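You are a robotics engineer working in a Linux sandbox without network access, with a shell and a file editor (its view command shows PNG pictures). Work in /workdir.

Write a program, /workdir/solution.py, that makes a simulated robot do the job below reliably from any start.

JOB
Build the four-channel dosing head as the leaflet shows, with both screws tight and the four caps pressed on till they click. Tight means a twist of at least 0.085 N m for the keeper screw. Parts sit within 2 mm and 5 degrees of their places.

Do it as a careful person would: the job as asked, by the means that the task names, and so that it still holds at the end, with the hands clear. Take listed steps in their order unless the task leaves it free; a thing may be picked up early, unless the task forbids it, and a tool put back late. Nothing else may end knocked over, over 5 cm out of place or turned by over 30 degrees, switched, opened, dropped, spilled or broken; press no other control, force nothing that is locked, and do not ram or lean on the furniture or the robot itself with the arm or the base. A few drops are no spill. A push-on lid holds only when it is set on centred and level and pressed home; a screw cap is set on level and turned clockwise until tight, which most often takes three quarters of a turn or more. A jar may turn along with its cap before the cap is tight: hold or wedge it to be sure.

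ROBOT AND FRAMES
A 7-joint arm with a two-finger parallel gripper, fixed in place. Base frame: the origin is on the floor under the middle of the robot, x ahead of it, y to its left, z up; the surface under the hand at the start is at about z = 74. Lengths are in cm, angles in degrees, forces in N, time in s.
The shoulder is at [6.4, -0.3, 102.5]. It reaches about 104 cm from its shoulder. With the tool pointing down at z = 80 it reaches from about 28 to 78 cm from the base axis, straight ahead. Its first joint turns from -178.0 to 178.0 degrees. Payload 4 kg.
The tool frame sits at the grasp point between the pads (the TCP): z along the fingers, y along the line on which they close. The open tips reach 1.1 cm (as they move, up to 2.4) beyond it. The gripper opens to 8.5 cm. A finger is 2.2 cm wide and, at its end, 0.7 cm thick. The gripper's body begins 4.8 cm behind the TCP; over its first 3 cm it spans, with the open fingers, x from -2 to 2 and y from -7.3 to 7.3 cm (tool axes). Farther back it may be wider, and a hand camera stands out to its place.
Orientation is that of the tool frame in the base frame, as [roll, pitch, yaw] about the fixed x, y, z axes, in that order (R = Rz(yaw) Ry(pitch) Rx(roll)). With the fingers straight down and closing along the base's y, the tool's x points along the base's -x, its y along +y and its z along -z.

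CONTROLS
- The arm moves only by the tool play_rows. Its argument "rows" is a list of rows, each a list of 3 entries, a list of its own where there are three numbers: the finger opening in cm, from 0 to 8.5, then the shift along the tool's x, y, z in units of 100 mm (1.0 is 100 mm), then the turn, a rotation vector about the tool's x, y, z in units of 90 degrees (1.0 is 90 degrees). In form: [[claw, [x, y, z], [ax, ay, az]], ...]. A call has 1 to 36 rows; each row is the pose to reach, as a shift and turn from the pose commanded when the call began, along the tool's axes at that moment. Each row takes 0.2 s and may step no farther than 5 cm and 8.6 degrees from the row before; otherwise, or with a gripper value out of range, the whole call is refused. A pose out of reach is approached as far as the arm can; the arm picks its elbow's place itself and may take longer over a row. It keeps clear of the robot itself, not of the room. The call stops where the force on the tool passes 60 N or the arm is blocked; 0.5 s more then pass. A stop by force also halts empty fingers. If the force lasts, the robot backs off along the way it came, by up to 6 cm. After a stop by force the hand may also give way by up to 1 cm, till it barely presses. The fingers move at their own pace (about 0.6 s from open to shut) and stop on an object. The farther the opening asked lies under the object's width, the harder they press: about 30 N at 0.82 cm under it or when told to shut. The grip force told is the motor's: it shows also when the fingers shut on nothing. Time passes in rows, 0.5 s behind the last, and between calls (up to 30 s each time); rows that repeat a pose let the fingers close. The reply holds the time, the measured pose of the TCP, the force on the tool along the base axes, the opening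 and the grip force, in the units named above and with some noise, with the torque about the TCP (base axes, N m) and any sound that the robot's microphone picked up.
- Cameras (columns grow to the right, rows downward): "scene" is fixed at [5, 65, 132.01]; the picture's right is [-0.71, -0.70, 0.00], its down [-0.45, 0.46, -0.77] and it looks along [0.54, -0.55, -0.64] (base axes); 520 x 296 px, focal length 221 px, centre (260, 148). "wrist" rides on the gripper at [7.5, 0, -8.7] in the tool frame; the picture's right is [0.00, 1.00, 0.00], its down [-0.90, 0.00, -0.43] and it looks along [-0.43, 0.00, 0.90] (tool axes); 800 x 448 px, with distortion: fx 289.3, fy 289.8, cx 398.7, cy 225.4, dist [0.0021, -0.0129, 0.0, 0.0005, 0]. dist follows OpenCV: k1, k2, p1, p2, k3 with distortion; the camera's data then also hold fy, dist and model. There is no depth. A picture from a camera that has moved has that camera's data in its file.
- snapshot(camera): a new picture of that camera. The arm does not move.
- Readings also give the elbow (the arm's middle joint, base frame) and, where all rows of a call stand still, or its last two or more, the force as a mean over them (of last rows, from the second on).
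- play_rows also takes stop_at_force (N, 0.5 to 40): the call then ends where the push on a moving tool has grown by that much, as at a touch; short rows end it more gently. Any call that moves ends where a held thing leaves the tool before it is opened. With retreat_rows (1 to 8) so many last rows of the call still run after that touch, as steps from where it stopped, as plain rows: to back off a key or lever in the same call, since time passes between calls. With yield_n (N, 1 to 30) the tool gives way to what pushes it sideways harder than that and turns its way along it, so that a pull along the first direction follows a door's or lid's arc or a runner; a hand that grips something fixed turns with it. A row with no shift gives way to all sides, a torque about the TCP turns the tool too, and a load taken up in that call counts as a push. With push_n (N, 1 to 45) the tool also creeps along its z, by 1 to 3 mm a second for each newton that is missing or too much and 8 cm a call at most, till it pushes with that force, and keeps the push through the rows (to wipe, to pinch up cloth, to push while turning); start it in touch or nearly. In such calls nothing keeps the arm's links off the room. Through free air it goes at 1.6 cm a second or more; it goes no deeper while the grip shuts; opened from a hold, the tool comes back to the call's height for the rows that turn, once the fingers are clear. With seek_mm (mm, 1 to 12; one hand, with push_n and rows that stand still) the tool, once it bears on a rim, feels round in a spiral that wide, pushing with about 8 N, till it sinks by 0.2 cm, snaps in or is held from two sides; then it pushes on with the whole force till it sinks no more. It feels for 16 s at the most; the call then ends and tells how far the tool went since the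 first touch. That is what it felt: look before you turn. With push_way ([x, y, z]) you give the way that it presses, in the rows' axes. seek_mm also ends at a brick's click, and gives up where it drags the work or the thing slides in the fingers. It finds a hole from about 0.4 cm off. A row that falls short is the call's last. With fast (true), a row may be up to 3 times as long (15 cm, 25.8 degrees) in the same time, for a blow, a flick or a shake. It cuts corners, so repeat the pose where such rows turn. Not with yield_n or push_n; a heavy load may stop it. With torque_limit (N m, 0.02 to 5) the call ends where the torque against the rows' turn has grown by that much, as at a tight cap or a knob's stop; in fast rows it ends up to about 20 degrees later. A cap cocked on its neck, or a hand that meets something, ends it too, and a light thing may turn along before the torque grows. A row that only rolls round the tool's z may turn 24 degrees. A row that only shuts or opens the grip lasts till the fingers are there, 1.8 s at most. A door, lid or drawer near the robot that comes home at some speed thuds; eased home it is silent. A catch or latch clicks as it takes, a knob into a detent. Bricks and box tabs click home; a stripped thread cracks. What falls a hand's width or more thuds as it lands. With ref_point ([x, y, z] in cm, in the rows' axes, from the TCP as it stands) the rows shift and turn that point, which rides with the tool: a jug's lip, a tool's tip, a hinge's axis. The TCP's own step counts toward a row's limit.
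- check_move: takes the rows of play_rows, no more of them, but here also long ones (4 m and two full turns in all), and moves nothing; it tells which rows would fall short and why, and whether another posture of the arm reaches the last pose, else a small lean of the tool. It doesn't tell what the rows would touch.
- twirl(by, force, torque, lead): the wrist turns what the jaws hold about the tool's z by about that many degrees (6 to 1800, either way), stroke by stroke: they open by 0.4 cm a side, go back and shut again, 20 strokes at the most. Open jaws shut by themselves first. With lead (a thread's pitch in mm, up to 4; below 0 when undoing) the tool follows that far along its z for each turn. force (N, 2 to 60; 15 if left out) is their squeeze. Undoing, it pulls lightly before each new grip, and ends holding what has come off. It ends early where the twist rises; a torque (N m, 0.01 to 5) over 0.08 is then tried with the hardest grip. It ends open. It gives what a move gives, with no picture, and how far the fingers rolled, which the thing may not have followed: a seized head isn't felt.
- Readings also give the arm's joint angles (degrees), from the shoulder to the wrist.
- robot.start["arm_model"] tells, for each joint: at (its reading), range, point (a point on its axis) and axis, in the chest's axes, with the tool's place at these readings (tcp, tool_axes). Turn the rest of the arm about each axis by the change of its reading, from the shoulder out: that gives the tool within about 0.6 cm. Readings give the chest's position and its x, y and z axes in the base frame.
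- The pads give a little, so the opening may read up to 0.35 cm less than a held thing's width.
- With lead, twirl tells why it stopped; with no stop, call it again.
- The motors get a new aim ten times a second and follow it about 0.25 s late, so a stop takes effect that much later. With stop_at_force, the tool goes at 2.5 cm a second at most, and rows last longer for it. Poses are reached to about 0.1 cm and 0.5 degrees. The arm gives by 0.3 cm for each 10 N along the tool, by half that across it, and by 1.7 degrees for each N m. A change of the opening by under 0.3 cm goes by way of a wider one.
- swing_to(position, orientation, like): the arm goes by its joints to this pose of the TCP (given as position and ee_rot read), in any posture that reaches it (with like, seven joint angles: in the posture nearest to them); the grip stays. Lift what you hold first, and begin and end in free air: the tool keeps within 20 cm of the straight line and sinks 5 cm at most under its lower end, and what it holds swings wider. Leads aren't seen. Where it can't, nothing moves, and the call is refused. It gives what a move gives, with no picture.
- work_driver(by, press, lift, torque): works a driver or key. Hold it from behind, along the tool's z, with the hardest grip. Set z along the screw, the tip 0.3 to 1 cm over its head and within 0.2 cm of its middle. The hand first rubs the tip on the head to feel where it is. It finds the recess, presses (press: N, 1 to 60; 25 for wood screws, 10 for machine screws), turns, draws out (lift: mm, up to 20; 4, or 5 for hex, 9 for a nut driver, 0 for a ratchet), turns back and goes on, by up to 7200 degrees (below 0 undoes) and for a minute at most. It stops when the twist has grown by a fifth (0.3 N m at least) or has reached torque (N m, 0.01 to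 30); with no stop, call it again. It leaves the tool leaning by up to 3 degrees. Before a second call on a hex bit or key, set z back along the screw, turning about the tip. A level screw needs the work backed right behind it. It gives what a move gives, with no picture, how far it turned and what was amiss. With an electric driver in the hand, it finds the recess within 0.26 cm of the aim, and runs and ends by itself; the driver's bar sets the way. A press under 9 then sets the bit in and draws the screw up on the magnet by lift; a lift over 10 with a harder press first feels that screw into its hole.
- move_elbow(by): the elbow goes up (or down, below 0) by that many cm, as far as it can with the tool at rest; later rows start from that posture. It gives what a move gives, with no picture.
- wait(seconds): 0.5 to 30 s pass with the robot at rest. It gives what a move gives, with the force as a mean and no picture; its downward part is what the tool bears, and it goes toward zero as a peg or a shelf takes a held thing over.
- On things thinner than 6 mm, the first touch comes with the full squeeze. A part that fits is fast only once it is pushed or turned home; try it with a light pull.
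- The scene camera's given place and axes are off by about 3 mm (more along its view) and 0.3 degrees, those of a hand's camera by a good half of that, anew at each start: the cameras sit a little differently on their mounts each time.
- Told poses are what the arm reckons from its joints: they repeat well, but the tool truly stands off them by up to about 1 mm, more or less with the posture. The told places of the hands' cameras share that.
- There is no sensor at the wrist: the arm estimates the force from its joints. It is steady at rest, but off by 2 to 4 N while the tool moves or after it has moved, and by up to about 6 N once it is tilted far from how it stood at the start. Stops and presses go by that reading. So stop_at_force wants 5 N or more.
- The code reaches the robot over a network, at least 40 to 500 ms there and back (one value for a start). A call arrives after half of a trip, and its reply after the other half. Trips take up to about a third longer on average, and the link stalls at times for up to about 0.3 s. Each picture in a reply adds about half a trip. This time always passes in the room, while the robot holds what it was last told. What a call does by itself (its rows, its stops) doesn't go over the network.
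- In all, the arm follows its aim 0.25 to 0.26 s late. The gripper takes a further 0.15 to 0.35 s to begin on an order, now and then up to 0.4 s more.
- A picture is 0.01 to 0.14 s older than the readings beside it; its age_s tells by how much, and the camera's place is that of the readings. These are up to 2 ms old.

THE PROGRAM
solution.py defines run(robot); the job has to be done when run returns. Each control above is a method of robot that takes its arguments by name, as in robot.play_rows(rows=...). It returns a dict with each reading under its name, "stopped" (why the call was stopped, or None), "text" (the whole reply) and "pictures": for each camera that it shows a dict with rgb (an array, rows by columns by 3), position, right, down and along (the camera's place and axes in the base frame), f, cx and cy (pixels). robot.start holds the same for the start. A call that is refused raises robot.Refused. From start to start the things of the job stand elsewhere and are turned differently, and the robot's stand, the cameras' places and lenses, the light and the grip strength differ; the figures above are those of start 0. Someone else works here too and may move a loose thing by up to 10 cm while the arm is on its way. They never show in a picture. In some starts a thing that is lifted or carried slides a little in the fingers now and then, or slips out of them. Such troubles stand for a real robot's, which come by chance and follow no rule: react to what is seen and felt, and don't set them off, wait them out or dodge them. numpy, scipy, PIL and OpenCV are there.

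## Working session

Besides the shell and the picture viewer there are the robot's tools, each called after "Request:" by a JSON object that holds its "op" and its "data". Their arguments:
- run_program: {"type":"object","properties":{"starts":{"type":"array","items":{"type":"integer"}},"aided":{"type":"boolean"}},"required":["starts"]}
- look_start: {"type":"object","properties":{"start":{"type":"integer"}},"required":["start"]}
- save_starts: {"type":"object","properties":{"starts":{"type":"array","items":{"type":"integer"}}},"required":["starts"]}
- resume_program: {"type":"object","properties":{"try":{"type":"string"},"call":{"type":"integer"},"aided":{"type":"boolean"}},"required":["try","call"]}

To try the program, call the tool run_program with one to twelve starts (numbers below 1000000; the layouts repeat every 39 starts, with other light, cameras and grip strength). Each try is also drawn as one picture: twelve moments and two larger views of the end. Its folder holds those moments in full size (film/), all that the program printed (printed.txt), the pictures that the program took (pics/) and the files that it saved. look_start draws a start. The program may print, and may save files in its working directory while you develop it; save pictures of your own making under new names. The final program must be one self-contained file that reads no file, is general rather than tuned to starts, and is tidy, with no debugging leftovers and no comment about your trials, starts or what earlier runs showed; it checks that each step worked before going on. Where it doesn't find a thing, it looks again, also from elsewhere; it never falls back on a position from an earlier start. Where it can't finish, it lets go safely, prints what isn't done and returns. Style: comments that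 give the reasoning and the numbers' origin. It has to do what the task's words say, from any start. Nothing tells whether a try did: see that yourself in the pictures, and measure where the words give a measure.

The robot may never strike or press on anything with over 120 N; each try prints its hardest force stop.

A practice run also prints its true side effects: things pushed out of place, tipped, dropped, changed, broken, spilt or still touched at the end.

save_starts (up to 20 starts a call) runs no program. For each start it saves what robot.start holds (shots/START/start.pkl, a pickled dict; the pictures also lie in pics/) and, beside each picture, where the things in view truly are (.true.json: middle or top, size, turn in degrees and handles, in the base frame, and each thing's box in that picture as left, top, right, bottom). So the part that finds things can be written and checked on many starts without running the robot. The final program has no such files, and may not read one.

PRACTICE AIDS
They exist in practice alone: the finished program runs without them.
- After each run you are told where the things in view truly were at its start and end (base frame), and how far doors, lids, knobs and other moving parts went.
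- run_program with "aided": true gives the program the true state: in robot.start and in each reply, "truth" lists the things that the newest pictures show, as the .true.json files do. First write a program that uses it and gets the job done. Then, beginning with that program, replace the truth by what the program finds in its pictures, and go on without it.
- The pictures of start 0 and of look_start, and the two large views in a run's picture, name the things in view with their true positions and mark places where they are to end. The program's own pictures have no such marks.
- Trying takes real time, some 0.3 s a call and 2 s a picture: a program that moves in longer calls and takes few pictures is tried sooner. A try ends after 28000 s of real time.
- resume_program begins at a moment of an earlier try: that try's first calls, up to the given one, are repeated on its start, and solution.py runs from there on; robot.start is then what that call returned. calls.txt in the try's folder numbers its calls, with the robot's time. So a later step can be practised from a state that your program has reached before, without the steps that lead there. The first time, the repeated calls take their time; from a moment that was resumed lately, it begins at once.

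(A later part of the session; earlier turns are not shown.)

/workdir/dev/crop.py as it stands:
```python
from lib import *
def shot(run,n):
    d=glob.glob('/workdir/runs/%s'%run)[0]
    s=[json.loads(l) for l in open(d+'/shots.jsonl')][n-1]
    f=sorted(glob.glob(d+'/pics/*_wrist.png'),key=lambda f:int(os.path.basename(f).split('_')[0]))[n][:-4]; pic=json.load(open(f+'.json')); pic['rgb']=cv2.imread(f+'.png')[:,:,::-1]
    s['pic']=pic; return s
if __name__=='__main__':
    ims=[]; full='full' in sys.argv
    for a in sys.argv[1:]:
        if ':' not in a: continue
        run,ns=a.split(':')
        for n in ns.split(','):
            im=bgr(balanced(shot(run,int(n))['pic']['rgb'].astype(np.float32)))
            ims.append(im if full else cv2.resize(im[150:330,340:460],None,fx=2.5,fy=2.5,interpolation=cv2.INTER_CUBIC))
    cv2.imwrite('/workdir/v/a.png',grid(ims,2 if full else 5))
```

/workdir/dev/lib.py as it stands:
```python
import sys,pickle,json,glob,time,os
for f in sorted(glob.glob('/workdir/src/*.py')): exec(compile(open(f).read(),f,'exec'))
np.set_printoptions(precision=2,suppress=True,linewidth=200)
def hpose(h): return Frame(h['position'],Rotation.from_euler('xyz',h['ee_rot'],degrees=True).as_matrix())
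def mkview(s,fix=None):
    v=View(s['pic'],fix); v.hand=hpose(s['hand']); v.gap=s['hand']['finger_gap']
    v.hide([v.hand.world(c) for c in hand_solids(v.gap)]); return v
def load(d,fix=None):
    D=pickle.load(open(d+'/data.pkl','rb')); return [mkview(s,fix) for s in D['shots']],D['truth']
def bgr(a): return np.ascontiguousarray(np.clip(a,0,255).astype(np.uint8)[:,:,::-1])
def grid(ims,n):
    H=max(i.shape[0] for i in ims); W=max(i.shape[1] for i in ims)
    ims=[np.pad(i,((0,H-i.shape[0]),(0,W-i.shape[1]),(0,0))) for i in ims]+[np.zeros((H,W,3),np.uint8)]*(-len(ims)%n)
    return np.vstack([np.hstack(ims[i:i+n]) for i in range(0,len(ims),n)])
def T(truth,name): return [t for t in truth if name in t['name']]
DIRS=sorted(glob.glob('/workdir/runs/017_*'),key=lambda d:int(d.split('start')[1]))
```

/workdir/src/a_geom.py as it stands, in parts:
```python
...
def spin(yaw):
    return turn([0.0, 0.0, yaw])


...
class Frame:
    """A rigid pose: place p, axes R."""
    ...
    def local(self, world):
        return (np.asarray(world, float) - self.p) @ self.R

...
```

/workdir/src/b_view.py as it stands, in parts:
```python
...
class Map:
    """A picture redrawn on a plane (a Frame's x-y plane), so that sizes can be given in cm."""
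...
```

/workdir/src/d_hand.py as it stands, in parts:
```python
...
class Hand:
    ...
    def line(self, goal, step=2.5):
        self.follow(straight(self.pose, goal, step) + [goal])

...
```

View /workdir/v/a.png

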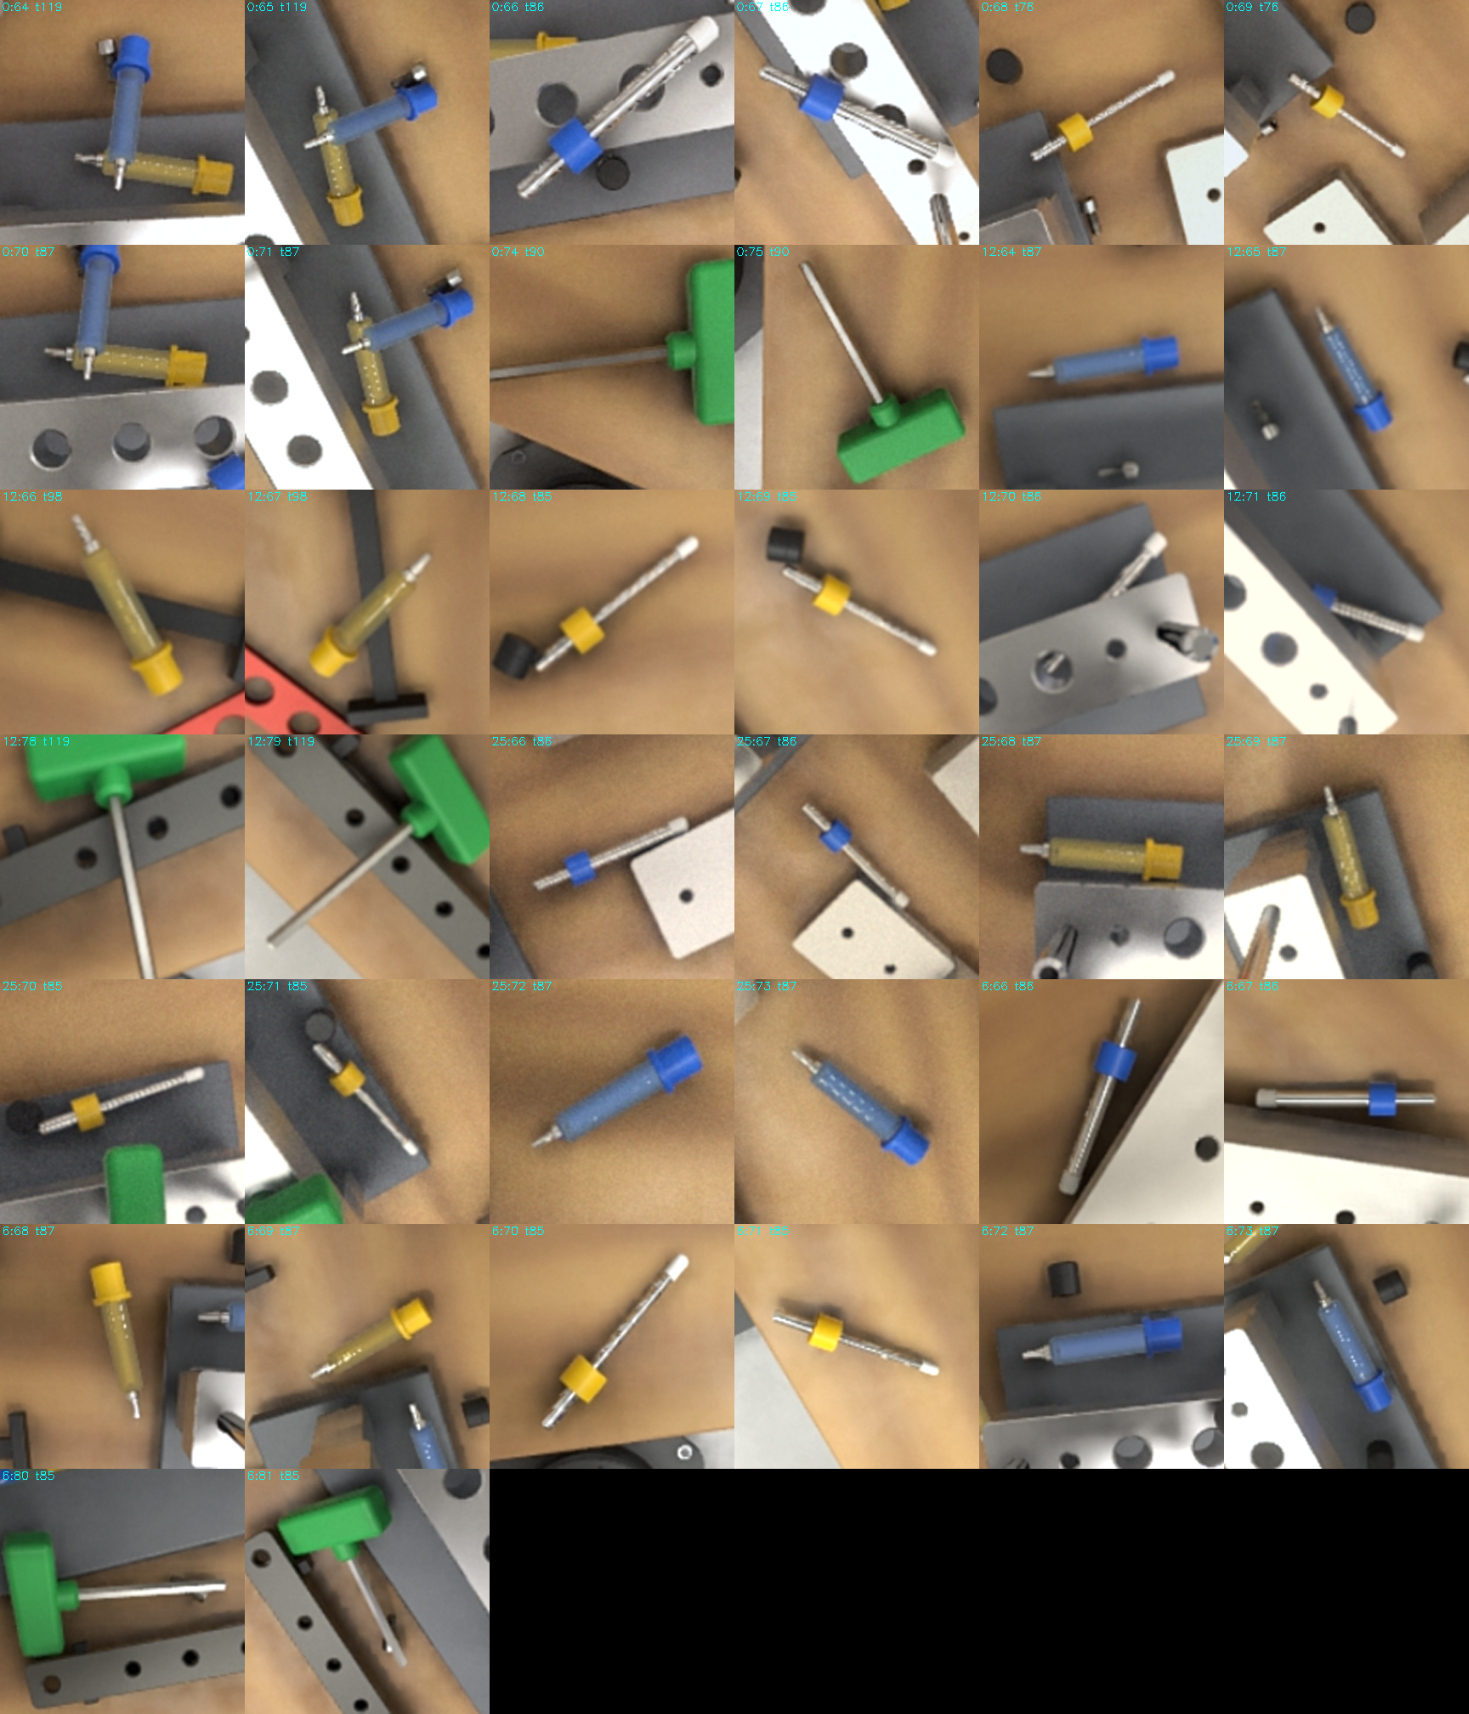

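```bash
cd /workdir/dev; grep -n "above\|both\|seated" ../runs/019_start17/log.txt | sed -n 13,22p | cut -c1-100; python - <<'E'
from crop import *
ims=[]
for n,c,yaw in ((46,(19.45,38,74.6),11.4),(58,(18.9,40.9,74.6),11)):
    s=shot('019_start17',n); v=mkview(s)
    m=Map(v,Frame(c,spin(yaw)),9,2.2,50); ims.append(bgr(m.rgb))
# stand from the side
s=shot('020_start12',9); v=mkview(s); st=Frame([48.573,27.303,83.35],spin(-45.05))
for n in (9,10,65):
    s=shot('020_start12',n); v=mkview(s); print(st.local(v.cam.p))
    side=np.sign(st.local(v.cam.p)[1])
    m=Map(v,st@Frame([0,1.8*side,-3],np.array([[1,0,0],[0,0,1],[0,-1,0.]])),12,7,30); im=bgr(m.rgb)
    for x in range(0,25): cv2.line(im,(x*30,0),(x*30,8),(0,0,255))
    for y in range(0,15): cv2.line(im,(0,y*30),(8,y*30),(0,0,255))
    ims.append(im)
cv2.imwrite('/workdir/v/a.png',np.vstack([np.pad(grid(ims[:2],2),((0,0),(0,0),(0,0)))[:,:1442],grid(ims[2:4],2)]))
for d in ('020_start0',):
    for l in open('/workdir/runs/%s/shots.jsonl'%d):
        for t in json.loads(l)['truth']:
            if any(k in t['name'] for k in('holder','rest','stand','leaflet')): globals().setdefault('Z',{})[t['name']]=(t['size'],t['foot_top_z'])
print(Z)
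E
```

```text
80: 268 c125 p46  above 1.0 [19.5  37.99 74.8 ] [-0.1 -1.  11.4]
81: 270 c127 p47  both 0.98 [19.49 37.99 74.8 ] [-0.1 -0.8 11.4]
102: 318 c153 p58  above 1.0 [18.93 40.91 74.8 ] [-0.1 -0.9 10.5]
103: 320 c155 p59  both 0.98 [18.95 40.91 74.76] [ 0.2 -0.4 10.5]
115: 349 c173 p65  seated 0.88 [0.01 0.08 0.04]
119: 352 c175 p66  above 1.0 [57.89 43.89 76.14] [0. 0. 0.]
120: 354 c177 p67  both 1.0 [57.89 43.88 76.2 ] [0. 0. 0.]
132: 383 c194 p73  seated 0.34 [-0.01  0.   -0.42]
135: 389 c196 p74  above 1.0 [46.65 15.09 76.14] [0. 0. 0.]
136: 391 c198 p75  both 1.0 [46.64 15.09 76.17] [0. 0. 0.]
[-10.05  -8.94  31.82]
[12.   -8.83 31.8 ]
[-12.86  10.99  17.73]
{'head stand': ([21.0, 11.0, 15.6], [74.0, 89.6]), 'plate rest': ([14.8, 3.4, 1.2], [74.0, 75.2]), 'barrel holder': ([16.0, 5.6, 5.0], [74.0, 79.0]), 'screw holder': ([12.0, 5.6, 3.4], [74.0, 77.4]), 'leaflet': ([42.0, 19.3, 26.5], [74.0, 100.5]), 'plunger holder': ([16.0, 5.6, 3.8], [74.0, 77.8])}
```

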